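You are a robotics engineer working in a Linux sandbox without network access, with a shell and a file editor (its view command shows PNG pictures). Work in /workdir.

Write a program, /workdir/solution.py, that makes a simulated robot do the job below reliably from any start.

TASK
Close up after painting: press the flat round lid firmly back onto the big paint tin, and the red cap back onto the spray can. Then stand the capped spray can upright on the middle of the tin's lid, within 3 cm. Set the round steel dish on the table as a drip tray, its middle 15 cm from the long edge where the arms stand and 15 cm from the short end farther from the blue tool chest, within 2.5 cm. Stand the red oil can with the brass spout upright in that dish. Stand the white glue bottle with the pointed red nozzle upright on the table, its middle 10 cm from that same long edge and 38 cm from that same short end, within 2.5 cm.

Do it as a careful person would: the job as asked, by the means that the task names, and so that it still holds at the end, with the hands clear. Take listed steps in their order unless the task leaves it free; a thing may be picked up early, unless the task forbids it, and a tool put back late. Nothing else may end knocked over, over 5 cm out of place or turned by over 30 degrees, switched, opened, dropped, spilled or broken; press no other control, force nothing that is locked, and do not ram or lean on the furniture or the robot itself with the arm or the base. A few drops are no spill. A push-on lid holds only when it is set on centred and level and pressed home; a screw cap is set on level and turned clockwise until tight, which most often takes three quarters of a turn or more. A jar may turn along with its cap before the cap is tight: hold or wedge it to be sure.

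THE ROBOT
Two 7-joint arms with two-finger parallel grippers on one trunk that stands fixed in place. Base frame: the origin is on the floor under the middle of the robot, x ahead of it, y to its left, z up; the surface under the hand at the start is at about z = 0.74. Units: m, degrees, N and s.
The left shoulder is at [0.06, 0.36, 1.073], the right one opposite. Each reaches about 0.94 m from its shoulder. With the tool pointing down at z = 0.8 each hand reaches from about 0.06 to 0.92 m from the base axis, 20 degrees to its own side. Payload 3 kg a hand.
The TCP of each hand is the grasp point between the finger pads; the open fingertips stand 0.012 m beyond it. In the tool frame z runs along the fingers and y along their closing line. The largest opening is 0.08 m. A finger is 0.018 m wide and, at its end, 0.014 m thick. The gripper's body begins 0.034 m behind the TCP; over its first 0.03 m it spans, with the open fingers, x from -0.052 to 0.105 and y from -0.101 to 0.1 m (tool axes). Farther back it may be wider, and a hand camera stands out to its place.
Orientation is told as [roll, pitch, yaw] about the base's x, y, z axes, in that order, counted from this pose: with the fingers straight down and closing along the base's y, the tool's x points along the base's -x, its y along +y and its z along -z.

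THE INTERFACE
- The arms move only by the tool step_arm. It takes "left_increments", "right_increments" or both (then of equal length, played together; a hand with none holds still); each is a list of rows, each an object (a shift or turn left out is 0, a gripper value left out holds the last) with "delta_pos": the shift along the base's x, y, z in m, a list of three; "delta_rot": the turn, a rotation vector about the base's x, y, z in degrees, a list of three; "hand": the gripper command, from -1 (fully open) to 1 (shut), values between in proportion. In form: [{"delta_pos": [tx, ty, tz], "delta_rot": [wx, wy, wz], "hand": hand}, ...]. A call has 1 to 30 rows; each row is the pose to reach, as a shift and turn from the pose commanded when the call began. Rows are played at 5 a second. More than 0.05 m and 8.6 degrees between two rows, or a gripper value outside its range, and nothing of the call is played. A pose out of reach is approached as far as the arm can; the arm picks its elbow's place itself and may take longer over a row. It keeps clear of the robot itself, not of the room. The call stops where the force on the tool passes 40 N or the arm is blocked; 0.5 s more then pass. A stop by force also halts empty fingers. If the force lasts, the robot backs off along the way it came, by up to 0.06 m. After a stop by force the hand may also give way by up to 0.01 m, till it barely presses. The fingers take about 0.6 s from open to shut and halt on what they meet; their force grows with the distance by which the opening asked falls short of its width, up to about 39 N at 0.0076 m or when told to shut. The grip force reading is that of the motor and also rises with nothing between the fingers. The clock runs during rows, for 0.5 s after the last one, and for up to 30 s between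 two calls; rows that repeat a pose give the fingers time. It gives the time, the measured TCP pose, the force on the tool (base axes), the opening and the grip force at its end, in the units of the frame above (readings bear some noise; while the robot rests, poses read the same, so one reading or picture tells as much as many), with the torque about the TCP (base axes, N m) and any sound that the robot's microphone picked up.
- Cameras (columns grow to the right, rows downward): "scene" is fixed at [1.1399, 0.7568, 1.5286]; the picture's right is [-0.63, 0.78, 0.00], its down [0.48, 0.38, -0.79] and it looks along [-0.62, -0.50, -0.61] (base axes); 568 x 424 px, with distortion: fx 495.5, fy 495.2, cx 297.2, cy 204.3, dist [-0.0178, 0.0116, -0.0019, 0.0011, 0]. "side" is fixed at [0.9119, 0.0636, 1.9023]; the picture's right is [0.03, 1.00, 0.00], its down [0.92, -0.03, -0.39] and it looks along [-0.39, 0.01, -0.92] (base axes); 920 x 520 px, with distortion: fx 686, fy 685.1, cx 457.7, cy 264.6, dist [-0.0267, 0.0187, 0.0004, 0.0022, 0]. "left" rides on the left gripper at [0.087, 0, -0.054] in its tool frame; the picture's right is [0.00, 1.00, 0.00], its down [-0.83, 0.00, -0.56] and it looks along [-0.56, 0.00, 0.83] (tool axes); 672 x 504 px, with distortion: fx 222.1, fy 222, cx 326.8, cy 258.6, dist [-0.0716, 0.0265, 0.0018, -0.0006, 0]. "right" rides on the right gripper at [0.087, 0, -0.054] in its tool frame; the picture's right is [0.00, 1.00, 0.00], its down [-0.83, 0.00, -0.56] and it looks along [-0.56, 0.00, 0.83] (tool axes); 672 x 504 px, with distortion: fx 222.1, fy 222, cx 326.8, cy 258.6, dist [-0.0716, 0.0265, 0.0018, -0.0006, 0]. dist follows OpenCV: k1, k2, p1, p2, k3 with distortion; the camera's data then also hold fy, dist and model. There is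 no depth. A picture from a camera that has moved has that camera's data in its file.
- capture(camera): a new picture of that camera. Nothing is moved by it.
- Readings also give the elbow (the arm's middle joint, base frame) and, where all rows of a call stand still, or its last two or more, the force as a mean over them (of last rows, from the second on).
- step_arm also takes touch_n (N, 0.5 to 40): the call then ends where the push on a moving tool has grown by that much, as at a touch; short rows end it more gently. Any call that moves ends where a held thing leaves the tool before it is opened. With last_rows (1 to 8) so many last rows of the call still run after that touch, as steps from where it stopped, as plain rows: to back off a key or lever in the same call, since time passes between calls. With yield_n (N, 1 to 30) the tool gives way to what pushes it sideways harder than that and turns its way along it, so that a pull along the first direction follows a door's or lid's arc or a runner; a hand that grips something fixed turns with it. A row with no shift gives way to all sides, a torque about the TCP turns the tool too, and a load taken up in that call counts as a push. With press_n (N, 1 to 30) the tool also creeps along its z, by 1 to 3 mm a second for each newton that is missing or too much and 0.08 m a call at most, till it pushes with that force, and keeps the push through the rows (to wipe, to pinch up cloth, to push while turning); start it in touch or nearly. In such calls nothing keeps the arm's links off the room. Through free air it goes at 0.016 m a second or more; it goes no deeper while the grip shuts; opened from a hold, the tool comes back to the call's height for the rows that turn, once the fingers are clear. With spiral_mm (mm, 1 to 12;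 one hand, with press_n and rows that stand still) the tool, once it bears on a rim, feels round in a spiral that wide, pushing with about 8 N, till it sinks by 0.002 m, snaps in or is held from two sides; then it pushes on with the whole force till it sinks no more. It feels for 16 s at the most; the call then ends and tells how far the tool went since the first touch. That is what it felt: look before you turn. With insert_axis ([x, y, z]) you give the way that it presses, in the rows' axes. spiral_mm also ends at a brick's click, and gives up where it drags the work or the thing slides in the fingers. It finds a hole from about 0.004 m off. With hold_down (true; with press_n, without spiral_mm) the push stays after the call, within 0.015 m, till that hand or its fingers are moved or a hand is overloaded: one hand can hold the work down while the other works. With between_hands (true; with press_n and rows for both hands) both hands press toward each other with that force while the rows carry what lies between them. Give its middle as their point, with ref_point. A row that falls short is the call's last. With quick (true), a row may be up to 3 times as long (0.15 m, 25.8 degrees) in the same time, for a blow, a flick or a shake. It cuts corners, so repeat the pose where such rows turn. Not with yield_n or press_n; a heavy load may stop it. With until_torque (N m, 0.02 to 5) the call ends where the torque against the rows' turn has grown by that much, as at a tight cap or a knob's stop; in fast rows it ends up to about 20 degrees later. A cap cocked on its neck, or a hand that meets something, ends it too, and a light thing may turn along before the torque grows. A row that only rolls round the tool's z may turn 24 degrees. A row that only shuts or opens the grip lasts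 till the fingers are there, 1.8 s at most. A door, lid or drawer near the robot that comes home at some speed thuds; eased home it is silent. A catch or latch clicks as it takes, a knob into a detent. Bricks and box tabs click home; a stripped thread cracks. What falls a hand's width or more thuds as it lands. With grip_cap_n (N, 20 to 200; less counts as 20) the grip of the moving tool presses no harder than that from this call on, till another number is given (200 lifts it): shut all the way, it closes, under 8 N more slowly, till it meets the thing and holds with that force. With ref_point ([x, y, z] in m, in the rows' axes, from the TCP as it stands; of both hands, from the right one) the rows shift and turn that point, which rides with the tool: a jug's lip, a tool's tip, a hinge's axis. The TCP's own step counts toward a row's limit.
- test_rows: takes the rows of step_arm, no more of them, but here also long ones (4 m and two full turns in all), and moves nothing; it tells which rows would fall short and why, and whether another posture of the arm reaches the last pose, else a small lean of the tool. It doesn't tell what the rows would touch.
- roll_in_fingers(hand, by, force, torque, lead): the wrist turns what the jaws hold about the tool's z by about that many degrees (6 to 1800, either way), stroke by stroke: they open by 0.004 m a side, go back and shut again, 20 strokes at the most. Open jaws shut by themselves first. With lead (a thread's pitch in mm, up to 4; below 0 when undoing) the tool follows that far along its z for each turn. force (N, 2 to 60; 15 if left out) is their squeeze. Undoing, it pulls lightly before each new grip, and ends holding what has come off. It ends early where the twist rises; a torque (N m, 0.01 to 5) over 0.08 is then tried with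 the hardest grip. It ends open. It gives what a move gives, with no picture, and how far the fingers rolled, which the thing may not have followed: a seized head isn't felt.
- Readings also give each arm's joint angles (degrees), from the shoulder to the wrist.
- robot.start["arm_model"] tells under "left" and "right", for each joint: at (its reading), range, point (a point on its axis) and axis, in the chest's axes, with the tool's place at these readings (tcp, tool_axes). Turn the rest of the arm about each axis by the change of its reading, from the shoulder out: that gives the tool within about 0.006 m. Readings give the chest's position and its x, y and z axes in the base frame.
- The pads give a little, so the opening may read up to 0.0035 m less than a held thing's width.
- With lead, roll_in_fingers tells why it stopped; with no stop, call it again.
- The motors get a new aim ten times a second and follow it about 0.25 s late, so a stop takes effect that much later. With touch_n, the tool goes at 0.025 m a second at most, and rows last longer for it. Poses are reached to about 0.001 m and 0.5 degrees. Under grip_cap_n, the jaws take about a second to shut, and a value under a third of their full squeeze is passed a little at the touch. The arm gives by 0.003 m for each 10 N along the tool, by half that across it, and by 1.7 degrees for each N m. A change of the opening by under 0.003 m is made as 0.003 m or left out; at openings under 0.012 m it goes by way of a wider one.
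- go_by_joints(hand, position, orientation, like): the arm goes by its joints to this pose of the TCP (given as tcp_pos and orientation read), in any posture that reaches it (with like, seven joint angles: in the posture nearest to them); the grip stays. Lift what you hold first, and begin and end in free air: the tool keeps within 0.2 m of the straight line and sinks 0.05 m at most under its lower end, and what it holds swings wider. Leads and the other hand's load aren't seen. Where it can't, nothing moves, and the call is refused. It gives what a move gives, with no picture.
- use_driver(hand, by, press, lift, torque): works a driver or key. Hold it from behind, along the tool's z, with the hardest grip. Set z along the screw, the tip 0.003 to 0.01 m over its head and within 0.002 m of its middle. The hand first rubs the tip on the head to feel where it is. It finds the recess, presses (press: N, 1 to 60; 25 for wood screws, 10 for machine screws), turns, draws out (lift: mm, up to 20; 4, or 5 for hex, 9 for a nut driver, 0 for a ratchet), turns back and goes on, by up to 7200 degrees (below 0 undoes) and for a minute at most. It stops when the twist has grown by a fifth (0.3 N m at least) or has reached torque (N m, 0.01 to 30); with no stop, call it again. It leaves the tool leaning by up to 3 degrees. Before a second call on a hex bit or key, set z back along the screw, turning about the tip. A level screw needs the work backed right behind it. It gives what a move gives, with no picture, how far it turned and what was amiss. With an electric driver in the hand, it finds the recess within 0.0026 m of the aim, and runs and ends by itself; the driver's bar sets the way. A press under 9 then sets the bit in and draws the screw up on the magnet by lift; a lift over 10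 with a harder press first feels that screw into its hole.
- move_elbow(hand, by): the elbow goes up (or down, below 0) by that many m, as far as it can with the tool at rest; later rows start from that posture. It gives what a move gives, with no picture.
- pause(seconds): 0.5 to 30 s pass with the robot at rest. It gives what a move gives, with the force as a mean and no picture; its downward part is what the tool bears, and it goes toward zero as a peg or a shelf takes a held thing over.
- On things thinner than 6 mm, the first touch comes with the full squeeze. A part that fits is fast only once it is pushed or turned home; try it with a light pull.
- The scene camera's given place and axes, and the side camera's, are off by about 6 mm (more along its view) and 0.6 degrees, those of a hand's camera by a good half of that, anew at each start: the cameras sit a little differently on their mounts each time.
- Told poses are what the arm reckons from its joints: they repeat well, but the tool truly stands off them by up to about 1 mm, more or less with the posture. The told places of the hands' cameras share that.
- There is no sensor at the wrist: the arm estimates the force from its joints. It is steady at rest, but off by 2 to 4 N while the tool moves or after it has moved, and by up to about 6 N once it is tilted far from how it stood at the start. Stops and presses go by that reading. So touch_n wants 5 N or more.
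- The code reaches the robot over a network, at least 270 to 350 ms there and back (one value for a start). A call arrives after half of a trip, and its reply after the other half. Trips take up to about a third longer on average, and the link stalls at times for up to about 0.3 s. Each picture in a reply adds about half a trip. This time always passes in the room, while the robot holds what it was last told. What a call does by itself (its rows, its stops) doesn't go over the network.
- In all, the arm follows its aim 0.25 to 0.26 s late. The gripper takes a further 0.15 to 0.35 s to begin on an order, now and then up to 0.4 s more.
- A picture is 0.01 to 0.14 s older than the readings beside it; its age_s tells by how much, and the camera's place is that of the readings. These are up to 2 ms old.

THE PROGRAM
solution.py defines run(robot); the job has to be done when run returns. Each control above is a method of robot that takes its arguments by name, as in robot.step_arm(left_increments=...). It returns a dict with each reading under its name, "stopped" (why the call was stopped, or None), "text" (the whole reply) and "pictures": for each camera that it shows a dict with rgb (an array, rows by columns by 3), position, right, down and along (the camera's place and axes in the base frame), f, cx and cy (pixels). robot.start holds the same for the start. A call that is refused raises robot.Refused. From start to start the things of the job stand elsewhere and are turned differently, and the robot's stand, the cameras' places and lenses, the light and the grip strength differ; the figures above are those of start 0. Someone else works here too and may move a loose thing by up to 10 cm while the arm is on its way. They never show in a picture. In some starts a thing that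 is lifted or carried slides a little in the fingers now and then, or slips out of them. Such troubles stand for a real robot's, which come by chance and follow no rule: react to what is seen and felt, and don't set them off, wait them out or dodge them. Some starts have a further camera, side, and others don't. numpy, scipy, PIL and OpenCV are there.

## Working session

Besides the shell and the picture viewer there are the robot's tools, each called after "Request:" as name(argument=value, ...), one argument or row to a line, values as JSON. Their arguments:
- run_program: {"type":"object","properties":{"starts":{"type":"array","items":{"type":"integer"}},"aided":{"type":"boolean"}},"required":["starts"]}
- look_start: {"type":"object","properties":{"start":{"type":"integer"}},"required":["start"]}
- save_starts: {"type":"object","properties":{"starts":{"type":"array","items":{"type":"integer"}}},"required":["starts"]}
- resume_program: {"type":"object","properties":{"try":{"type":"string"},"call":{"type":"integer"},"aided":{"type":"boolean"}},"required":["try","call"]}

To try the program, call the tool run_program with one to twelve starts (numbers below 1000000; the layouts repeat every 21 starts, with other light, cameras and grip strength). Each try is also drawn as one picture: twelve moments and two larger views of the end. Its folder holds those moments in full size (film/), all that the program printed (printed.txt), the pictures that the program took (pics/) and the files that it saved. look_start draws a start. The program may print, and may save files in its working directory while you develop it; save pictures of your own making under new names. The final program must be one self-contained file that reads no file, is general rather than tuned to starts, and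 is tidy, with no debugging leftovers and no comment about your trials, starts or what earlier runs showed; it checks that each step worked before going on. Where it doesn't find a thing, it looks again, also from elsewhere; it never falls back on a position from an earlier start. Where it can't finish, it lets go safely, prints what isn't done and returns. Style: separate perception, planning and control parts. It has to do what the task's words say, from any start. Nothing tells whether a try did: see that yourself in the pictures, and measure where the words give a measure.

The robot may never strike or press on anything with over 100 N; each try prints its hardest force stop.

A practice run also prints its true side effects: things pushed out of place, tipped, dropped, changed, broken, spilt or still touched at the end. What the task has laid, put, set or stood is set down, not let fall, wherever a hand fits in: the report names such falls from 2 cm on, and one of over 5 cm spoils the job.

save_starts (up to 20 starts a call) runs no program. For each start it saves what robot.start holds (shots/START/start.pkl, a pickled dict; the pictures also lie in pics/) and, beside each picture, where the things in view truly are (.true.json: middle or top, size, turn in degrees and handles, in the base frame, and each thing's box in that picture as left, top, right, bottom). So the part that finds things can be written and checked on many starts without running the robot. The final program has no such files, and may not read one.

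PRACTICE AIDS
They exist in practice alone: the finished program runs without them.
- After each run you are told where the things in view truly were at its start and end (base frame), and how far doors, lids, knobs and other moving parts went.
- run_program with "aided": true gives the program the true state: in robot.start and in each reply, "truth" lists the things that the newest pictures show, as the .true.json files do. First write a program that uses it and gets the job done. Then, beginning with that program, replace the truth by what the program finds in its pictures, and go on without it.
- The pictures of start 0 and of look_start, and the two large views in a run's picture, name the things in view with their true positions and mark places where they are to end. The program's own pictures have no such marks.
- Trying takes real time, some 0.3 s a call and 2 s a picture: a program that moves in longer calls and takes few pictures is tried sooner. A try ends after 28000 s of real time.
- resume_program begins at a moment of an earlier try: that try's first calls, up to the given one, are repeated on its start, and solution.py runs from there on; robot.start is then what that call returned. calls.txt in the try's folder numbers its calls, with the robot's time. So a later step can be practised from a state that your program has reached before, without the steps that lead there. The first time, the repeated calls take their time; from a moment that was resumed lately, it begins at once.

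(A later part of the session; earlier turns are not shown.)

```bash
cd /workdir/dev; cat src/c_plan.py
```

```text
# ======================================================================================
# Planning
# ======================================================================================

STAND_LOW, STAND_HIGH = np.array([-0.3, -0.51, 0.0]), np.array([0.15, 0.51, 0.745])
CLUTTER_HEIGHT = 0.045
CARRY_CLEARANCE = 0.028
MIN_ELBOW_BEND = 40.0
PINCH_DEPTH = 0.008
LID_OVERHANG = 0.047
SWEEP = 0.0058  # metres of path that a degree of turn counts for
YAWS = np.arange(-270.0, 271.0, 15.0)

# Holds across a thing's axis: the width, and for each hold the fingers' slant from the axis, the
# height on the axis, how far short of the axis the TCP stays so that the palm is clear, and a cost.
CAP_HOLDS = [(0, 0.027, 0, 0), (12, 0.03, 0, 0.8), (24, 0.033, 0, 1.6), (36, 0.037, 0, 2.4), (50, 0.036, 0.004, 4)]
SIDE_HOLDS = [(90, 0.13, 0.006, 5), (90, 0.1, 0.006, 5.5), (105, 0.1, 0.012, 7)]
HOLDS = {
    "cap": (0.065, CAP_HOLDS + [(70, 0.032, 0.006, 7), (90, 0.03, 0.004, 7)]),
    "capped can": (0.065, [(slant, CAN_SHOULDER + height, short, cost) for slant, height, short, cost in CAP_HOLDS]
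                   + SIDE_HOLDS),
    "can": (0.065, [(50, 0.141, 0, 0), (60, 0.141, 0, 0.3), *SIDE_HOLDS]),
    "glue": (0.029, [(slant, 0.1405, 0, ((slant - 25) / 42) ** 2) for slant in (38, 48, 60, 75, 90, 105)]),
}
# Room to leave under a carried thing that can slide far in the fingers without leaving them.
SAG = {"cap": 0.02, "capped can": 0.01}

# The gripper's body, cameras and wrist as balls in the tool frame: x, y, z, radius.
HAND_BALLS = np.array(
    [(0, y, -0.068, 0.032) for y in np.linspace(-0.072, 0.072, 7)]
    + [(x, y, -0.045, 0.011) for x in (-0.01, 0.01) for y in np.linspace(-0.091, 0.091, 11)]
    + [(0, y, -0.088, 0.016) for y in (-0.088, 0.088)]
    + [(-0.035, 0, -0.062, 0.026), (0.095, 0, -0.066, 0.028), (0.06, 0, -0.09, 0.018)]
    + [(0, 0, z, 0.048) for z in (-0.125, -0.165, -0.205, -0.24)])
# One finger, from its pad outward.
FINGER_BALLS = np.array([(0, 0.008, 0.004, 0.008), (0, 0.01, -0.01, 0.009), (0, 0.015, -0.024, 0.012)])


class NoWay(Trouble):
    """No pose or route was found."""


class Kinematics:
    """One arm's forward and inverse kinematics, for many poses at a time."""

    def __init__(self, start, hand):
        model = start["arm_model"][hand]
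        chest, chest_axes = np.array(start["chest position"]), np.array(start["chest axes"])
        self.rest = np.radians(model["at"])
        self.low, self.high = np.radians(model["range"]).T
        self.points = chest + np.array(model["point"]) @ chest_axes
        self.axes = unit(np.array(model["axis"]) @ chest_axes)
        self.tcp = chest + np.array(model["tcp"]) @ chest_axes
        self.tool = Rotation.from_matrix((np.array(model["tool_axes"]) @ chest_axes).T).as_matrix()
        self.shoulder = self.points[0]
        self.mirror = np.sign(self.axes[0, 2])

    def forward(self, joints):
        """The TCPs, the tools' axes, and a point on and the direction of each joint's axis."""
        turn, shift = np.tile(np.eye(3), (len(joints), 1, 1)), np.zeros((len(joints), 3))
        points, axes = [], []
        for point, axis, angle in zip(self.points, self.axes, (joints - self.rest).T):
            points.append(turn @ point + shift)
            axes.append(turn @ axis)
            turn = turn @ Rotation.from_rotvec(np.outer(angle, axis)).as_matrix()
            shift = points[-1] - turn @ point
        return turn @ self.tcp + shift, turn @ self.tool, np.stack(points, 1), np.stack(axes, 1)

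    def solve(self, poses):
        """Elbow-up joint angles for the poses, and the degrees left to a limit (below 0: out of reach)."""
        wanted = tool_axes(poses)
        way = bearing(poses[:, :3] - 0.2 * wanted[:, :, 2] - self.shoulder)
        joints = np.tile([0.0, 20.0, 0.0, 110.0, 0.0, 50.0, 0.0], (len(poses), 1))
        joints[:, 0], joints[:, 6] = self.mirror * way, self.mirror * (way - poses[:, 5])
        joints = np.radians(joints)
        for step in range(16):
            lean = min(1.0, step / 7)
            tcp, tool, points, axes = self.forward(joints)
            aim = tool_axes(poses * [1, 1, 1, lean, lean, 1])
            place = poses[:, :3] + 0.2 * (aim - wanted)[:, :, 2]
            twist = Rotation.from_matrix(aim @ tool.transpose(0, 2, 1)).as_rotvec()
            error = np.hstack([place - tcp, 0.3 * twist])
            rates = np.concatenate([np.cross(axes, tcp[:, None] - points), 0.3 * axes], axis=2)
            normal = rates.transpose(0, 2, 1) @ rates + 1e-4 * np.eye(6)
            change = (rates @ np.linalg.solve(normal, error[..., None]))[..., 0]
            joints += change / np.maximum(1, np.abs(change).max(1, keepdims=True) / 0.5)
        room = np.degrees(np.minimum(joints - self.low, self.high - joints).min(1)) - 4
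        room = np.minimum(room, np.degrees(joints[:, 3]) - MIN_ELBOW_BEND)
        return joints, np.where(np.linalg.norm(error, axis=1) < 1e-3, room, -1.0)

    def posture(self, pose):
        return np.degrees(self.solve(pose[None])[0][0])

    def ready_pose(self, pose):
        """A pose high in free air, with the arm pointing toward this pose."""
        way = bearing(pose[:3] - self.shoulder)
        return np.r_[self.shoulder + 0.56 * heading(way) + 0.12 * UP, 0, 0, np.clip(pose[5], way - 90, way + 90)]

    def forearm_balls(self, joints):
        _, _, points, axes = self.forward(joints)
        wrist, run, bulge = points[:, 5], points[:, 3] - points[:, 5], self.mirror * axes[:, 5]
        balls = [(0, 0, 0.055), (0.5, 0.02, 0.055), (0.65, 0, 0.06), (0.8, 0, 0.06), (1, 0, 0.07),
                 (0, 0.08, 0.05), (0.15, 0.085, 0.04), (0.3, 0.07, 0.04)]
        centres = np.stack([wrist + share * run + out * bulge for share, out, _ in balls], axis=1)
        return centres, np.array([radius for _, _, radius in balls])

    def body_balls(self, joints, gap):
        """The whole arm as balls in the base frame, for one set of joint angles."""
        tcp, tool, points, _ = (part[0] for part in self.forward(joints[None]))
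        hand = gripper_balls(gap)
        forearm, radii = self.forearm_balls(joints[None])
        upper_arm = np.vstack([np.linspace(points[3], points[1], 5), np.linspace(points[1], points[1] - 0.3 * UP, 4)])
        return np.vstack([np.c_[tcp + hand[:, :3] @ tool.T, hand[:, 3]], np.c_[forearm[0], radii],
                          np.c_[upper_arm, np.full(9, 0.075)]])


def gripper_balls(gap):
    finger = FINGER_BALLS + [0, gap / 2, 0, 0]
    return np.vstack([HAND_BALLS, finger, finger * [1, -1, 1, 1]])


def load_balls(load):
    """Small balls over the skin of the thing in the hand, if any (given in the tool frame)."""
    balls = [np.zeros((0, 4))]
    for a, b, radius in load.rods() if load else ():
        stations = np.linspace(a - SAG.get(load.name, 0) * load.axis, b, 2 + int(np.linalg.norm(b - a) / 0.025))
        if radius > 0.01:
            ring = heading(np.linspace(0, 360, int(radius / 0.004), endpoint=False)) @ load.axes.T
            stations, radius = (stations[:, None] + radius * ring).reshape(-1, 3), 0.0
        balls.append(np.c_[stations, np.full(len(stations), radius)])
    return np.vstack(balls)


def outside_distance(*excesses):
    """Signed distance to a shape, from how far points lie beyond each of its square-set faces."""
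    beyond = np.sqrt(sum(np.maximum(excess, 0) ** 2 for excess in excesses))
    return beyond + np.minimum(functools.reduce(np.maximum, excesses), 0)


def rod_distance(points, a, b, radius):
    offset = points - (a + b) / 2
    along = offset @ unit(b - a)
    across = np.sqrt(np.maximum(np.einsum("...i,...i", offset, offset) - along ** 2, 0))
    return outside_distance(across - radius, np.abs(along) - np.linalg.norm(b - a) / 2)


@dataclass(frozen=True, eq=False)
class Grip:
    """A way to hold a thing: the pose, the opening on the way in, the width held, and a cost."""
    pose: np.ndarray
    opening: float
    width: float
    cost: float = 0.0

    def holds(self, gap):
        return gap > 0.001 and abs(gap - self.width) < 0.006


@dataclass(frozen=True, eq=False)
class Goal:
    """Where a thing is to stand, on what, and a place that its spout should not point at."""
    foot: np.ndarray
    support: str = "table"
    shun: np.ndarray = None


@dataclass(frozen=True, eq=False)
class Transfer:
    hand: str
    grip: Grip
    place: np.ndarray


def wall_grips(dish):
    return [Grip(np.r_[dish.point(0, 0.032) + 0.0695 * heading(yaw + 90 * side), -19 * side, 0, yaw], 0.036, 0.003)
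            for yaw in YAWS for side in (1, -1)]


def spout_grips(oil):
    grips = []
    for station, roll, lean, flip in itertools.product((2, 3), range(-90, 91, 30), range(-90, 46, 15), (0, 180)):
        ahead, up = unit(SPOUT[station + 1] - SPOUT[station - 1])
        axes = oil.axes @ turned([roll * ahead, 0, roll * up]) @ turned([0, lean, 0]) @ turned(flip * UP) @ TOOL_DOWN
        cost = abs(lean + 5) / 30 + abs(roll) / 20 + 2 * (station - 2) + flip / 900
        grips += [Grip(pose_of(oil.point(*SPOUT[station]), axes, near_yaw), 0.05, 0.0085, cost)
                  for near_yaw in (-180, 180) if axes[2, 2] < -0.4]
    return grips


def axis_grips(thing):
    grips = []
    width, holds = HOLDS[thing.name]
    for slant, height, short, cost in holds:
        if thing.tilt < 5:
            turns = [(0, -slant, yaw) for yaw in YAWS]
        else:
            turns = [(0, (thing.tilt - slant) * (-1) ** half_turns, bearing(thing.axis) + 180 * half_turns)
                     for half_turns in range(-2, 3)]
        poses = [np.r_[thing.point(0, height), turn] for turn in turns]
        for pose, roll in itertools.product(poses, (0,) if thing.tilt < 5 else (0, 20, -20)):
            pose = swung(pose, pose[:3], roll * thing.axis)
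            grips.append(Grip(shifted(pose, -short * tool_axes(pose)[:, 2]), min(width + 0.04, FULL_GAP), width,
                              cost + abs(roll) / 10))
    return grips


def grips_on(thing):
    """The ways to hold a thing: the dish by its wall, the oil can by its spout, the rest across the axis."""
    if thing.name != "oil":
        return wall_grips(thing) if thing.name == "dish" else axis_grips(thing)
    grips = spout_grips(thing)
    balls, poses = gripper_balls(grips[0].opening), np.array([grip.pose for grip in grips])
    points = poses[:, None, :3] + balls[:, :3] @ tool_axes(poses).transpose(0, 2, 1)
    way_down = points + np.multiply.outer(np.arange(0, 0.06, 0.008), UP)[:, None, None]
    clearances = np.min([rod_distance(way_down, *rod) - balls[:, 3] for rod in thing.rods()], axis=(0, 1, 3))
    return list(itertools.compress(grips, clearances > 0.002))


def placing(pose, load, foot):
    """The pose, turned as little as may be from this one, in which the load stands upright at foot."""
    pose = swung(pose, pose[:3], load.carried_to(pose).righting)
    return shifted(pose, foot - load.carried_to(pose).foot)


class Planner:
    """Chooses hands, grips and routes that the arms can reach and that keep clear of everything."""

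    def __init__(self, start, world):
        self.arms = {hand: Kinematics(start, hand) for hand in HANDS}
        self.world = world
        self.failed_grips = []

    def clearances(self, points, radii, ignore):
        """For rows of balls: the least clearance of each row to each obstacle."""
        distances = [np.min([rod_distance(points, *rod) for rod in thing.rods()], axis=0)
                     for name, thing in self.world.obstacles.items() if name not in ignore]
        distances.append(outside_distance(*np.moveaxis(np.maximum(STAND_LOW - points, points - STAND_HIGH), -1, 0)))
        height = points[..., 2] - TABLE_Z
        if self.world.table is not None and "table" not in ignore:
            from_edge, from_end = self.world.table.measure(points)
            distances.append(outside_distance(-from_edge, -from_end, height))
        if "clutter" not in ignore:
            distances.append(outside_distance(self.world.clutter_distance(points), height - CLUTTER_HEIGHT))
        return np.stack([(distance - radii).min(1) for distance in distances], axis=1)

    def hand_clearances(self, poses, gap, load, ignore):
        balls = np.vstack([gripper_balls(gap), load_balls(load)])
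        points = poses[:, None, :3] + balls[:, :3] @ tool_axes(poses).transpose(0, 2, 1)
        return self.clearances(points, balls[:, 3], (*ignore, load and load.name))

    def survey(self, hand, poses, gap, load=None, ignore=()):
        """For each pose: the joints' room, and the clearance to each obstacle (rows by obstacles)."""
        joints, room = self.arms[hand].solve(poses)
        forearm = self.clearances(*self.arms[hand].forearm_balls(joints), (*ignore, load and load.name))
        return room, np.minimum(forearm, self.hand_clearances(poses, gap, load, ignore))

    def strain(self, hand, poses, gap, load=None, ignore=(), rises=(0.0, 0.04, 0.09)):
        """A cost for coming down to each pose from above; infinite where that can't be done."""
        cost = np.zeros(len(poses))
        for rise in rises:
            live = np.isfinite(cost)
            if not live.any():
                break
            room, clearance = self.survey(hand, shifted(poses[live], rise * UP), gap, load, ignore)
            clearance = clearance.min(1)
            here = 3 * np.maximum(0, 1 - room / 25) ** 2 + 6 * np.maximum(0, 1 - clearance / 0.04) ** 2
            cost[live] = np.where((room > 0) & (clearance > 0.003), np.maximum(cost[live], here), np.inf)
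        return cost

    def twist(self, hand, poses):
        """A small cost for turning the hand away from where the arm points."""
        return np.abs(poses[:, 5] - bearing(poses[:, :3] - self.arms[hand].shoulder)) / 200

    def best_pose(self, hand, poses, gap, costs=0.0, ignore=(), rises=(0.0, 0.04, 0.09)):
        poses = np.array(poses)
        cost = costs + self.strain(hand, poses, gap, ignore=ignore, rises=rises) + self.twist(hand, poses)
        if not np.isfinite(cost.min()):
            raise NoWay(f"the {hand} hand has no clear pose near {np.round(poses[0, :3], 2)}")
        return poses[np.argmin(cost)]

    def best_place(self, hand, pose, load, opening, goal, ignore=()):
        """The cost and the best pose with which to stand the load, now held at pose, at the goal."""
        turns = np.arange(-180.0, 181.0, 15.0)
        places = placing(pose, load, goal.foot) + np.outer(turns, [0, 0, 0, 0, 0, 1])
        places[:, :3] = goal.foot - tool_axes(places) @ load.foot
        cost = (self.strain(hand, places, opening, load, (*ignore, "table", goal.support))
                + self.twist(hand, places) + np.abs(turns) / 200)
        if goal.shun is not None:
            cost += np.maximum(0, tool_axes(places) @ load.axes[:, 0] @ unit(goal.shun - goal.foot) - 0.3) * 2
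        return cost.min(), places[np.argmin(cost)]

    def in_the_way(self, thing, goal):
        """A thing without which this one could be stood at the goal, and that can itself be moved; or None."""
        for other in self.world.others(thing.name):
            movable = other.name in (*HOLDS, "oil") or (other.name == "dish" and goal.support != "dish")
            if movable and self.transfer(thing, goal, (other.name,)):
                return other
        return None

    def transfer(self, thing, goal, ignore=()):
        """The best hand, grip and end pose that stand the thing at the goal, or None."""
        grips = grips_on(thing)
        picks = np.array([grip.pose for grip in grips])
        close_by = (*ignore, thing.name, "table" if thing.tilt < 45 else "clutter")
        grip_costs = [grip.cost + sum(pose_distance(grip.pose, failed.pose) < 0.1 for failed in self.failed_grips)
                      for grip in grips]
        best, best_cost = None, np.inf
        for hand in HANDS:
            costs = (self.strain(hand, picks, grips[0].opening, ignore=close_by) + self.twist(hand, picks)
                     + grip_costs + level_distance(goal.foot, self.arms[hand].shoulder))
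            for index in np.argsort(costs)[:60]:
                if costs[index] >= best_cost:
                    break
                grip = grips[index]
                cost, place = self.best_place(hand, grip.pose, thing.relative_to(grip.pose), grip.opening, goal, ignore)
                if costs[index] + cost < best_cost:
                    best, best_cost = Transfer(hand, grip, place), costs[index] + cost
        return best

    def route(self, hand, start, goal, gap, load=None, ignore=()):
        """Waypoints from start to goal: up, across (round things or over them) and straight down."""
        end_room, end_clearance = self.survey(hand, np.array([start, goal]), gap, load, ignore)

        def roomy(poses, clearance, margin):
            allowed = [clear - 0.003 + 0.3 * level_distance(poses, end)[:, None]
                       for end, clear in zip((start, goal), end_clearance)]
            return (clearance >= np.minimum(margin, np.minimum(*allowed))).all(1)

        def passable(poses, margin):
            room, clearance = self.survey(hand, poses, gap, load, ignore)
            return roomy(poses, clearance, margin) & (room > min(0, end_room[0] - 1e-3))

        span = goal - start
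        across = np.r_[unit(np.cross(UP, span[:3] + [1e-6, 0, 0])), 0, 0, 0]
        vias = [[]] + [[start + np.r_[share * span[:3], turn * span[3:]] + aside * across]
                       for share in (0.25, 0.5, 0.75) for turn in (0, share, 1)
                       for aside in (0, 0.06, -0.06, 0.12, -0.12, 0.2, -0.2)]
        rises = np.outer(np.arange(0, 0.45, 0.01), [0, 0, 1, 0, 0, 0])
        for margin in (0.025, 0.012):
            ceilings = [end[2] + rises[np.logical_and.accumulate(passable(end + rises, margin)), 2].max(initial=0)
                        for end in (start, goal)]
            options = []
            for z, via in itertools.product(min(start[2], goal[2]) + rises[::2, 2], vias):
                first, last = (at_height(end, np.clip(z, end[2], top)) for end, top in zip((start, goal), ceilings))
                path = np.array([start, first, *(at_height(pose, max(pose[2], z)) for pose in via), last, goal])
                length = np.linalg.norm(np.diff(path[:, :3], axis=0), axis=1).sum()
                if via or z < max(ceilings) + 0.02:
                    options.append((length + 0.1 * len(via) + (z if load else 0), path))
            options.sort(key=lambda option: option[0])
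            for batch in (options[:4], options[4:40], options[40:]):
                paths = [path for _, path in batch]
                probes = np.array([spread(path[1:-1], np.array([4, 2, 6, 3, 5, 1, 7]) / 8) for path in paths])
                hopeful = np.arange(len(paths))
                for probe in range(7):
                    if len(hopeful):
                        poses = probes[hopeful, probe]
                        hopeful = hopeful[roomy(poses, self.hand_clearances(poses, gap, load, ignore), margin)]
                for path in (paths[index] for index in hopeful[::1 + len(hopeful) // 80]):
                    if passable(filled_in(path), margin).all():
                        low = self.lowered(path, gap, load, ignore) if load and abs(span[2]) < 0.1 else path
                        return (low if low is path or passable(filled_in(low), margin).all() else path)[1:]
        raise NoWay(f"the {hand} hand has no clear route to {np.round(goal[:3], 2)}")

    def lowered(self, path, gap, load, ignore):
        """The route with its crossing as low as is clear, so that a load that slips has not far to fall."""
        crossing = spread(path[1:-1], np.linspace(0, 1, 40))
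        heights = np.linspace(crossing[:, 2], path[:, 2].min(), 20)
        clear = [self.hand_clearances(at_height(crossing, z), gap, load, ignore).min(1) > CARRY_CLEARANCE
                 for z in heights]
        floor = np.where(np.logical_and.accumulate(clear), heights, heights[0]).min(0)
        floor[[0, -1]] = np.maximum(floor[[0, -1]], path[[0, -1], 2])
        stations = path_length(crossing)
        ramps = floor - 1.5 * np.abs(stations - stations[:, None])
        return np.vstack([path[0], at_height(crossing, ramps.max(1)), path[-1]])

    def unwinding(self, hand, start, joints, gap, load):
        """A pose near start to which the arm can swing, joint by joint, back into its usual posture."""
        arm = self.arms[hand]
        shifts = itertools.product((0, -0.1, 0.1), (0, -0.1, 0.1), (0, 0.1, 0.2, 0.3))
        poses = np.array([shifted(start, shift) for shift in shifts])
        postures, room = arm.solve(poses)
        best, best_room = None, 0
        for pose, posture in zip(poses[room > 0], postures[room > 0]):
            tcps, tools, _, _ = arm.forward(np.linspace(np.radians(joints), posture, 30))
            swing = np.array([pose_of(tcp, tool, 0) for tcp, tool in zip(tcps, tools)])
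            clearance = np.minimum(self.hand_clearances(swing, gap, load, ()).min(1), 0.1)
            if clearance.min() >= min(clearance[0], 0.02) and clearance.mean() > best_room:
                best, best_room = pose, clearance.mean()
        if best is None:
            raise NoWay(f"the {hand} arm has no room to unwind")
        return best

    def lid_pinches(self, hand, middle):
        """Poses that pinch, from the side, the part of the lid that overhangs the long edge."""
        side = self.arms[hand].mirror
        ways = bearing(self.world.table.inward) + side * np.array([20.0, 27.0, 34.0])
        places = at_height(middle, TABLE_Z + LID_HEIGHT / 2) - (LID_RADIUS - PINCH_DEPTH) * heading(ways)
        return np.array([np.r_[place, 90 * side, 0, way - 90 * side] for place, way in zip(places, ways)])

    def lid_ledge(self, hand, lid):
        """The waypoints along which to slide the lid until it overhangs where the hand can pinch it."""
        table = self.world.table
        from_edge, from_end = table.measure(lid.foot)
        best, best_cost = None, np.inf
        for slide in np.arange(-0.2, 0.45, 0.03):
            ledge = table.place(LID_RADIUS - LID_OVERHANG, from_end + slide)
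            pinches = self.lid_pinches(hand, ledge)
            pinches[:, :3] -= 0.05 * tool_axes(pinches)[:, :, 2]
            reach = self.strain(hand, pinches, 0.03, ignore=("lid", "table"), rises=(0, 0.1, 0.2)).min()
            bends = ((0.05, from_end + slide / 2), (0.05, from_end), (from_edge, from_end + slide))
            for via in [[]] + [[table.place(*bend)] for bend in bends]:
                path = np.array([lid.foot, *via, ledge])
                trail = np.vstack([np.linspace(a, b, 12) for a, b in zip(path, path[1:])])
                free = self.floor_room(trail, ("lid",)) - LID_RADIUS
                cost = reach + 3 * abs(slide) + 0.2 * len(via) + 300 * max(0, min(0.015, free[0]) - free.min())
                if cost < best_cost:
                    best, best_cost = path[1:], cost
        if best is None:
            raise NoWay("there is no place along the table's edge where the lid can be pinched")
        return best

    def lid_laying(self, hand, lid_in_hand):
        """The pose that lays the pinched lid on the tin's rim, the lower finger just clear of the wall."""
        side, tin = self.arms[hand].mirror, self.world.things["tin"]
        ways = side * np.arange(-30.0, 121.0, 10.0)
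        places = tin.point(0, TIN_HEIGHT + LID_HEIGHT / 2) - (TIN_RADIUS + FINGERTIP + 0.005) * heading(ways)
        poses = np.array([np.r_[place, 90 * side, 0, way - 90 * side] for place, way in zip(places, ways)])
        backed = np.c_[places - 0.04 * heading(ways), poses[:, 3:]]
        cost = (self.strain(hand, poses, 0.03, lid_in_hand, ("tin", "clutter"), rises=(0, 0.04))
                + self.strain(hand, backed, 0.03, ignore=("tin", "lid", "clutter")) + np.abs(side * ways - 45) / 60)
        if not np.isfinite(cost.min()):
            raise NoWay("the hand has no room to lay the lid on the tin")
        return poses[np.argmin(cost)]

    def floor_room(self, places, ignore):
        """How far places on the table are from whatever else stands there."""
        room = [self.world.clutter_distance(places)]
        for name, thing in self.world.obstacles.items():
            if name not in ignore:
                room += [level_distance(places, point) - radius
                         for a, b, radius in thing.rods() for point in np.linspace(a, b, 4)]
        return np.min(room, axis=0)

    def lookouts(self, hand, place):
        """Poses from which the hand's camera looks at a place from different sides."""
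        facing = bearing(place - self.arms[hand].shoulder)
        for yaw in (facing - 75, facing, facing + 75):
            stand_offs = itertools.product((0.05, 0.12), (0, 0.1, 0.2, 0.35), (0.28, 0.35, 0.43))
            poses = np.array([np.r_[place - back * heading(yaw) - short * heading(facing) + height * UP, 0, 0, yaw]
                              for back, short, height in stand_offs])
            distances = np.linalg.norm(poses[:, :3] - place, axis=1)
            with contextlib.suppress(NoWay):
                yield self.best_pose(hand, poses, FULL_GAP, 10 * distances, rises=(0,))

    def spare_place(self, thing, keep_free):
        """The nearest roomy place on the table for a thing that has to wait."""
        places = self.world.table_places(thing.foot, 0.5, 0.02)
        room = np.min([self.floor_room(places, (thing.name,)), np.minimum(*self.world.table.measure(places)) + 0.05,
                       *(level_distance(places, place) - DISH_RADIUS for place in keep_free)], axis=0)
        crowding = np.maximum(0, radius_of(thing.name) + 0.08 - room)
        return Goal(places[np.argmin(level_distance(places, thing.foot) + 10 * crowding)])


def path_length(path):
    """The running length of a path of poses; a turn counts as the sweep of a point far out on the hand."""
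    steps = np.diff(path, axis=0)
    sizes = np.maximum(np.linalg.norm(steps[:, :3], axis=1), np.linalg.norm(steps[:, 3:], axis=1) * SWEEP)
    return np.r_[0, np.cumsum(sizes + 1e-9)]


def pose_distance(a, b):
    return path_length(np.array([a, b]))[-1]


def spread(path, shares):
    """The poses at these shares of a path's length."""
    lengths = path_length(path)
    return np.stack([np.interp(shares * lengths[-1], lengths, column) for column in np.transpose(path)], axis=1)


def filled_in(path):
    """The path's waypoints, and poses close together all along it."""
    return np.vstack([path, spread(path, np.linspace(0, 1, 2 + int(path_length(path)[-1] / 0.012)))])
```

```bash
cd /workdir/dev; sed -n 1,330p src/b_see.py
```

```text
# ======================================================================================
# Perception
# ======================================================================================

TINTS = ("red", "sage", "green", "brass")

# What each thing looks like: profiles turned about its axis, from the foot up and round the top.
# A row is (radius, height, colour of the band up to the next row), in mm. Colours outside TINTS
# say only where there is an edge. Each profile comes with the share to which it is flattened.
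TIN_WALL = [(73.5, 3, "label"), (73.5, 125, "?"), (73.5, 139, "green"), (73.7, 151.5, "steel"), (74.3, 155.5, "steel")]
CAN_WALL = [(0, 4, "steel"), (32, 4, "label"), (32, 120, "?"), (32, 131, "red"), (32, 144.5, "steel")]
PROFILES = {
    "tin": [(1, TIN_WALL + [(67.7, 155, "steel"), (68, 134, "sage"), (0, 134, "")])],
    "lid": [(1, [(72.5, 1, "steel"), (71.5, 3, "steel"), (64, 2.5, "face"), (22.5, 2, "sage"), (0, 2, "")])],
    "closed tin": [(1, TIN_WALL + [(71.5, 160.5, "steel"), (64, 160, "face"), (22.5, 159.5, "sage"), (0, 159.5, "")])],
    "cap": [(1, [(0, 0, "red"), (32.3, 0, "red"), (32, 47.5, "red"), (29.2, 51, "red"), (0, 51, "")])],
    "can": [(1, CAN_WALL + [(31.7, 147, "steel"), (23, 161, "steel"), (15, 166, "steel"), (7.5, 166, "steel"),
                            (7.5, 178.5, "steel"), (0, 178.5, "")])],
    "capped can": [(1, CAN_WALL[:4] + [(32.3, 148, "red"), (32, 195.5, "red"), (29.2, 199, "red"), (0, 199, "")])],
    "dish": [(1, [(62.5, 6, "steel"), (73.5, 38, "steel"), (75, 41, "steel"), (71.7, 41, "steel"),
                  (63, 11, "floor"), (0, 11, "")])],
    "oil": [(1, [(0, 1, "red"), (38.3, 1, "red"), (38.3, 68, "red"), (19, 98, "brass"), (20, 99, "brass"),
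                 (19.5, 110, "brass"), (8.5, 114, "brass"), (8, 130, "")])],
    "glue": [(0.64, [(33.3, 2.5, "white"), (33.5, 13, "label"), (33.7, 84, "white"), (34, 95, "white"),
                     (17.5, 125, "?"), (14, 130, "")]),
             (1, [(14.3, 133, "red"), (14, 148.5, "red"), (7, 150, "red"), (3, 175, "")])],
}
SPOUT_RADIUS = 0.004
TINT_AXES = np.array([(2, -1, -1), (-5, 9, -4), (-4, 7, -3), (2, 1, -3)])
TINT_WEIGHT = {"tin": 1, "lid": 6, "closed tin": 4, "cap": 1, "can": 3, "capped can": 2, "dish": 1, "oil": 1, "glue": 4}
# The least likeness that counts as seeing a thing.
FAIR_LIKENESS = {"tin": 0.36, "lid": 0.45, "closed tin": 0.28, "cap": 0.55, "can": 0.33, "capped can": 0.42,
                 "dish": 0.42, "oil": 0.35, "glue": 0.33}

MAP_LOW, MAP_HIGH, MAP_STEP = np.array([0.1, -1.7]), np.array([1.7, 1.7]), 0.004
REACH = 1.0

# How far a fit may shift (x, y, z) and turn (radians about x, y, z) what it fits.
STANDING = (0.02, 0.02, 1e-6, 1e-6, 1e-6, 0.3)
LOOSE = (0.002, 0.002, 0.002, 0.02, 0.02, 0.02)
MOUNT_PLAY = np.array([0.003, 0.003, 0.004, 0.006, 0.006, 0.006])


def ramp(value, low, high):
    return np.clip((value - low) / (high - low), 0, 1)


def sample(image, pixels):
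    """The image's values at these (column, row) places, interpolated."""
    flat = pixels.reshape(-1, 2).astype(np.float32)
    padded = np.resize(flat, (len(flat) // 1024 + 1, 1024, 2))
    values = cv2.remap(image, padded, None, cv2.INTER_LINEAR, borderMode=cv2.BORDER_REPLICATE)
    return values.reshape(-1, *image.shape[2:])[:len(flat)].reshape(pixels.shape[:-1] + image.shape[2:])


def white_of(rgb):
    """The colour of the lit table: the lightest and coolest of the smooth, nearly grey areas."""
    small = cv2.resize(rgb, None, fx=0.25, fy=0.25, interpolation=cv2.INTER_AREA).astype(np.float32)
    level = small.max(2)
    rough = cv2.morphologyEx(level, cv2.MORPH_GRADIENT, np.ones((3, 3)))
    plain = (rough < 0.1 * level + 4) & (level < 252) & (small.min(2) > 0.8 * level)
    greys = small[plain] if plain.any() else small.reshape(-1, 3)
    coolness = greys[:, 2] - 0.5 * greys[:, 0]
    return np.median(greys[coolness >= np.percentile(coolness, 80)], axis=0)


@dataclass(eq=False)
class Camera:
    """What is learnt about a camera: its whites, and its shift and turn (radians) on its mount."""
    whites: list = field(default_factory=list)
    offset: np.ndarray = field(default_factory=lambda: np.zeros(6))


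class View:
    """One picture: its geometry, its colours, the directions of its edges and what the robot hides."""

    def __init__(self, picture, camera, on_hand, robot_balls):
        self.camera, self.on_hand = camera, on_hand
        self.told_eye = np.array(picture["position"])
        self.told_axes = Rotation.from_matrix([picture[key] for key in ("right", "down", "along")]).as_matrix()
        self.focal = np.array([picture["f"], picture.get("fy", picture["f"])])
        self.centre = np.array([picture["cx"], picture["cy"]])
        self.distortion = picture.get("dist", [0.0] * 5)
        camera.whites.append(white_of(picture["rgb"]))
        self.colours = cv2.GaussianBlur(picture["rgb"] / np.median(camera.whites, axis=0), (0, 0), 0.7)
        self.colours = self.colours.astype(np.float32)
        self.tints = self.find_tints()
        self.grain = self.find_grain()
        self.clear = self.find_clear(robot_balls)

    def find_tints(self):
        red, green, blue = cv2.split(cv2.GaussianBlur(self.colours, (0, 0), 0.7))
        level = np.maximum(np.maximum(red, green), blue) + 0.05
        warm, yellow = (red - green) / level, (green - blue) / level
        return np.dstack([
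            ramp(warm, 0.2, 0.45) * ramp(yellow, 0.2, 0.1),
            ramp(warm, -0.02, -0.07) * ramp(yellow, 0.03, 0.08) * ramp(warm, -0.28, -0.18) * ramp(level, 0.25, 0.4),
            ramp(warm, -0.05, -0.15) * ramp(yellow, 0.05, 0.15),
            ramp(yellow, 0.15, 0.24) * ramp(warm, 0.05, 0.12) * ramp(warm, 0.42, 0.3)])

    def find_grain(self):
        """The edges' direction as a doubled angle, with a length near 1 on a clean edge."""
        across, down = (cv2.Sobel(self.colours, cv2.CV_32F, *order, scale=1 / 8) for order in ((1, 0), (0, 1)))
        xx, xy, yy = (cv2.GaussianBlur((a * b).sum(2), (0, 0), 1.5)
                      for a, b in ((across, across), (across, down), (down, down)))
        return np.dstack([xx - yy, 2 * xy]) / (xx + yy + 1e-3)[..., None]

    def find_clear(self, robot_balls):
        """How far each pixel sees before it meets the robot."""
        clear = np.zeros(self.colours.shape[:2], np.float32)
        clear[3:-3, 3:-3] = 10
        if self.on_hand:
            clear[int(self.centre[1] + 0.74 * self.focal[1]):] = 0
        pixels, depths = self.project(robot_balls[:, :3])
        ranges, robot = np.linalg.norm(robot_balls[:, :3] - self.eye, axis=1), clear.copy()
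        for ball in np.argsort(-ranges):
            if depths[ball] > 1.5 * robot_balls[ball, 3] and pixels[ball, 0] > -1e3:
                radius = self.focal[0] * robot_balls[ball, 3] * ranges[ball] / depths[ball] ** 2
                cv2.circle(robot, tuple(map(int, pixels[ball])), int(radius) + 4, ranges[ball], cv2.FILLED)
        return np.minimum(clear, robot)

    @property
    def eye(self):
        return self.told_eye + self.camera.offset[:3] @ self.told_axes

    def project(self, points):
        """Pixels and depths; what lies behind the camera or far outside its view lands far off."""
        axes = Rotation.from_rotvec(-self.camera.offset[3:]).as_matrix() @ self.told_axes
        local = (points - self.eye) @ axes.T
        depth = np.maximum(local[..., 2], 1e-3)
        x, y = local[..., 0] / depth, local[..., 1] / depth
        k1, k2, p1, p2, k3 = self.distortion
        r2 = x * x + y * y
        scale = 1 + r2 * (k1 + r2 * (k2 + r2 * k3)) + 2 * (p1 * y + p2 * x)
        pixels = np.stack([x * scale + p2 * r2, y * scale + p1 * r2], axis=-1) * self.focal + self.centre
        pixels[r2 > 5] = -1e4
        return pixels, depth

    def sees(self, points, pixels):
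        return sample(self.clear, pixels) > np.linalg.norm(points - self.eye, axis=-1)

    def trace(self, points, tangents):
        """For points on edges: pixels, the edges' outward normals, pixels per metre, and which are in view."""
        pixels, depth = self.project(points)
        run = unit(self.project(points + 1e-3 * tangents)[0] - pixels)
        return pixels, run[..., ::-1] * [-1, 1], self.focal[0] / depth, self.sees(points, pixels)

    def edge_evidence(self, pixels, normals, reach, tints):
        """From -1 to 1: how much these look like edges, with the given tint (-1: any) on the inner side."""
        step = normals * reach[..., None]
        change = sample(self.tints, pixels - step) - sample(self.tints, pixels + step)
        tinted = np.take_along_axis(change, np.maximum(tints, 0)[..., None], axis=-1)[..., 0]
        grain, x, y = sample(self.grain, pixels), normals[..., 0], normals[..., 1]
        return np.where(tints >= 0, tinted, grain[..., 0] * (x * x - y * y) + grain[..., 1] * 2 * x * y)


def band_edges(rows, index, eyes, spacing):
    """The two sides and the two rims of one band of a profile: (points, tangents, seen) for each."""
    def facing(band, rays):
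        (r0, z0), (r1, z1) = rows[band][:2], rows[band + 1][:2]
        return (z1 - z0) * ((eyes * rays).sum(-1) - r0) > (r1 - r0) * (eyes[..., 2] - z0)

    (r0, z0, colour), (r1, z1, _) = rows[index:index + 2]
    if z1 - z0 > 0.004:
        count = int(np.ceil(np.hypot(r1 - r0, z1 - z0) / spacing))
        shares = ((np.arange(count) + 0.5) / count)[:, None]
        cosine = (r0 + (r1 - r0) / (z1 - z0) * (eyes[..., 2] - z0)) / (np.hypot(eyes[..., 0], eyes[..., 1]) + 1e-9)
        for side in (1, -1):
            rays = heading(bearing(eyes) + side * np.degrees(np.arccos(np.clip(cosine, -1, 1))))
            slope = (r1 - r0) * rays + (z1 - z0) * UP
            yield r0 * rays + z0 * UP + shares * slope, side * unit(slope), np.abs(cosine) < 0.95
    for radius, z, neighbour, side in ((r0, z0, index - 1, 1), (r1, z1, index + 1, -1)):
        if radius > 0.005:
            count = max(6, int(2 * np.pi * radius / spacing))
            rays = heading(np.arange(count) * 360 / count)[None]
            seen = facing(index, rays)
            if 0 <= neighbour < len(rows) - 1:
                other = rows[neighbour][2]
                if other == colour or "?" in (colour, other) or (colour not in TINTS and (other in TINTS or side < 0)):
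                    seen &= ~facing(neighbour, rays)
            yield radius * rays + z * UP, side * np.cross(UP, rays), seen


def outline(name, eyes, spacing):
    """A thing's edges in its own frame, seen from each of the eyes: points, tangents, tints and which show."""
    pieces = []
    eyes = eyes[:, None]
    for flatness, profile in PROFILES[name]:
        rows, squash = [(r / 1000, z / 1000, colour) for r, z, colour in profile], np.array([1, flatness, 1])
        rim_radius, rim_height, _ = max(reversed(rows), key=lambda row: row[1])
        for index, (_, z, colour) in enumerate(rows[:-1]):
            for points, tangents, seen in band_edges(rows, index, eyes / squash, spacing):
                if max(row[1] for row in rows[:index + 1]) == rim_height:
                    share = (rim_height - points[..., 2:]) / np.maximum(eyes[..., 2:] - points[..., 2:], 1e-6)
                    through_mouth = level_distance(points, share * (points - eyes)) < rim_radius + 0.001
                    seen = seen & (through_mouth | (share[..., 0] == 0))
                pieces.append((points * squash, tangents * squash, colour, seen))
    if name == "oil":
        line = spread_line(np.c_[SPOUT[:, 0], 0 * SPOUT[:, 0], SPOUT[:, 1]], spacing)
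        middles, runs = (line[1:] + line[:-1]) / 2, unit(np.diff(line, axis=0))
        aside = unit(np.cross(runs, eyes - middles))
        pieces += [(middles + side * SPOUT_RADIUS * aside, side * runs, "brass", True) for side in (1, -1)]
    columns = [[], [], [], []]
    for points, tangents, colour, seen in pieces:
        shape = (len(eyes), points.shape[-2])
        tint = TINTS.index(colour) if colour in TINTS else -1
        for column, value, tail in zip(columns, (points, tangents, tint, seen), ((3,), (3,), (), ())):
            column.append(np.broadcast_to(value, shape + tail))
    return [np.concatenate(column, axis=1) for column in columns]


def spread_line(line, spacing):
    lengths = np.r_[0, np.cumsum(np.linalg.norm(np.diff(line, axis=0), axis=1))]
    stations = np.linspace(0, lengths[-1], 2 + int(lengths[-1] / spacing))
    return np.stack([np.interp(stations, lengths, column) for column in line.T], axis=1)


def hidden(points, eye, things):
    """Which of the points lie behind one of the things, seen from the eye."""
    rays, ranges = unit(points - eye), np.linalg.norm(points - eye, axis=1)
    behind = np.zeros(len(points), bool)
    for a, b, radius in (rod for thing in things for rod in thing.rods()):
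        middle, axis, half = (a + b) / 2 - eye, unit(b - a), np.linalg.norm(b - a) / 2
        near = np.flatnonzero((rays @ middle) ** 2 > middle @ middle - half ** 2 - radius ** 2)
        rise, height = rays[near] @ axis + 1e-9, middle @ axis
        slant = np.maximum(1 - rise ** 2, 1e-9)
        closest = (rays[near] @ middle - rise * height) / slant
        chord = np.sqrt(np.maximum(closest ** 2 - (middle @ middle - height ** 2 - radius ** 2) / slant, 0))
        enters = np.maximum(closest - chord, height / rise - half / np.abs(rise))
        leaves = np.minimum(closest + chord, height / rise + half / np.abs(rise))
        behind[near] |= np.maximum(enters, 0) < np.minimum(leaves, ranges[near] - 0.002)
    return behind


def likeness(views, name, feet, axes, others=(), spacing=0.03, reach=0.005):
    """For each pose of a thing: how well the views show it there (0 to 1), and how many outlines' worth they see."""
    total, sight = np.zeros((2, len(feet)))
    for view in views:
        points, tangents, tints, seen = outline(name, np.einsum("hi,hij->hj", view.eye - feet, axes), spacing)
        pose = np.nonzero(seen)[0]
        points, tangents = ((part @ axes.transpose(0, 2, 1))[seen] for part in (points, tangents))
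        pixels, normals, scale, in_view = view.trace(points + feet[pose], tangents)
        if others:
            in_view &= ~hidden(points + feet[pose], view.eye, others)
        evidence = view.edge_evidence(pixels, normals, np.maximum(reach * scale, 2), tints[seen])
        weights = np.where(tints[seen] >= 0, TINT_WEIGHT[name], 1)
        weights = in_view * weights / np.bincount(pose, weights, len(feet))[pose]
        total += np.bincount(pose, weights * evidence, len(feet))
        sight += np.bincount(pose, weights, len(feet))
    return total / (0.85 * sight + 0.15 * len(views)), sight


@dataclass(frozen=True, eq=False)
class Edges:
    """Edges found in a view: the thing's own points, the pixels they were seen at, normals and weights."""
    view: View
    name: str
    points: np.ndarray
    pixels: np.ndarray
    normals: np.ndarray
    weights: np.ndarray


def find_edges(view, thing, others, slack):
    """Slide the thing's outline over the picture by up to slack, then snap each point to its edge."""
    eye = (view.eye - thing.foot) @ thing.axes
    points, tangents, tints, seen = (part[0] for part in outline(thing.name, eye[None], 0.004))
    placed = thing.foot + points @ thing.axes.T
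    pixels, normals, scale, in_view = view.trace(placed, tangents @ thing.axes.T)
    seen = seen & in_view
    if seen.any():
        seen[seen] = ~hidden(placed[seen], view.eye, others)
    if seen.sum() < 12:
        return None
    points, pixels, normals, tints = points[seen], pixels[seen], normals[seen], tints[seen]
    doubt, scale = np.hypot(0.8, 0.0007 * scale[seen]), np.median(scale[seen])
    slide, snap = int(2 * slack * scale), int(2 * max(2.0, (0.001 + 0.3 * slack) * scale))
    middle = slide + snap + 4
    lines = pixels[:, None] + normals[:, None] * np.arange(-middle, middle + 1)[:, None] / 2
    strength = edge_strength(view, lines, tints)
    shifts = np.mgrid[-slide:slide + 1, -slide:slide + 1].reshape(2, -1).T[::1 + 2 * (slide > 12)]
    shifts = shifts[np.linalg.norm(shifts, axis=1) <= slide]
    stations = middle + np.rint(normals @ shifts.T).astype(int)
    support = np.take_along_axis(ndimage.gaussian_filter1d(strength, snap / 2, axis=1), stations, axis=1).sum(0)
    away = (np.arange(2 * middle + 1) - stations[:, np.argmax(support), None]) / snap
    peaks = np.where((strength >= ndimage.maximum_filter1d(strength, 3, axis=1)) & (np.abs(away) <= 1), strength, 0)
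    best, rank = np.argmax(peaks * (1 - 0.5 * away ** 2), axis=1), np.arange(len(points))
    before, weights, after = strength[rank, best - 1], peaks[rank, best], strength[rank, best + 1]
    fine = np.clip(0.5 * (after - before) / np.maximum(2 * weights - before - after, 1e-6), -0.5, 0.5)
    return Edges(view, thing.name, points, pixels + normals * (best + fine - middle)[:, None] / 2,
                 normals / doubt[:, None], weights * np.where(tints >= 0, TINT_WEIGHT[thing.name], 1))


def edge_strength(view, lines, tints):
    """Along lines of half-pixel steps that run outward across edges: how much each step is that edge."""
    def slope(values, blur):
        return ndimage.gaussian_filter1d(values, blur, axis=1, order=1, mode="nearest")

    colours = sample(view.colours, lines)
    contrast = np.tanh(np.linalg.norm(slope(colours, 1), axis=2) / 0.03)
    tint = sample(view.tints, lines)[np.arange(len(lines)), :, np.maximum(tints, 0)]
    chroma = np.einsum("ksc,kc->ks", colours, TINT_AXES[np.maximum(tints, 0)])
    fading = np.tanh(-slope(chroma, 1.5) / 0.2) * ramp(-slope(tint, 4), 0.01, 0.05)
    return np.where(tints[:, None] >= 0, 2 * np.maximum(fading, 0), 0.5 * contrast)


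def adjust(found, things, freedoms, cameras=()):
    """Move the things, and the cameras on their mounts, so that the outlines meet the edges found."""
    columns = {key: slice(6 * rank, 6 * rank + 6) for rank, key in enumerate((*freedoms, *cameras))}
    rates, misses, weights = [], [], []
    for edges in found:
        view, thing = edges.view, things[edges.name]
        arms = edges.points @ thing.axes.T
        pixels = view.project(thing.foot + arms + 1e-4 * np.eye(4, 3, -1)[:, None])[0]
        pull = ((pixels[1:] - pixels[0]) * edges.normals).sum(2).T / 1e-4
        rate = np.zeros((len(arms), 6 * len(columns)))
        if edges.name in columns:
            rate[:, columns[edges.name]] = np.hstack([pull, np.cross(arms, pull)])
        if view.camera in columns:
            swing = np.cross(thing.foot + arms - view.eye, pull)
            rate[:, columns[view.camera]] = -np.hstack([pull @ view.told_axes.T, swing @ view.told_axes.T])
        rates.append(rate)
        misses.append(((edges.pixels - pixels[0]) * edges.normals).sum(1))
        weights.append(edges.weights * 40 / (40 + edges.weights.sum()))
    rates, misses, weights = np.vstack(rates), np.concatenate(misses), np.concatenate(weights)
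    stiffness = np.concatenate([*freedoms.values(), *(MOUNT_PLAY for _ in cameras)]) ** -2.0
    bias = np.concatenate([np.zeros(6 * len(freedoms)), *(camera.offset for camera in cameras)])
    change = np.zeros(len(bias))
    for tolerance in (4, 2, 1, 0.7, 0.7):
        weighted = rates.T * weights / (1 + ((misses - rates @ change) / tolerance) ** 2)
```

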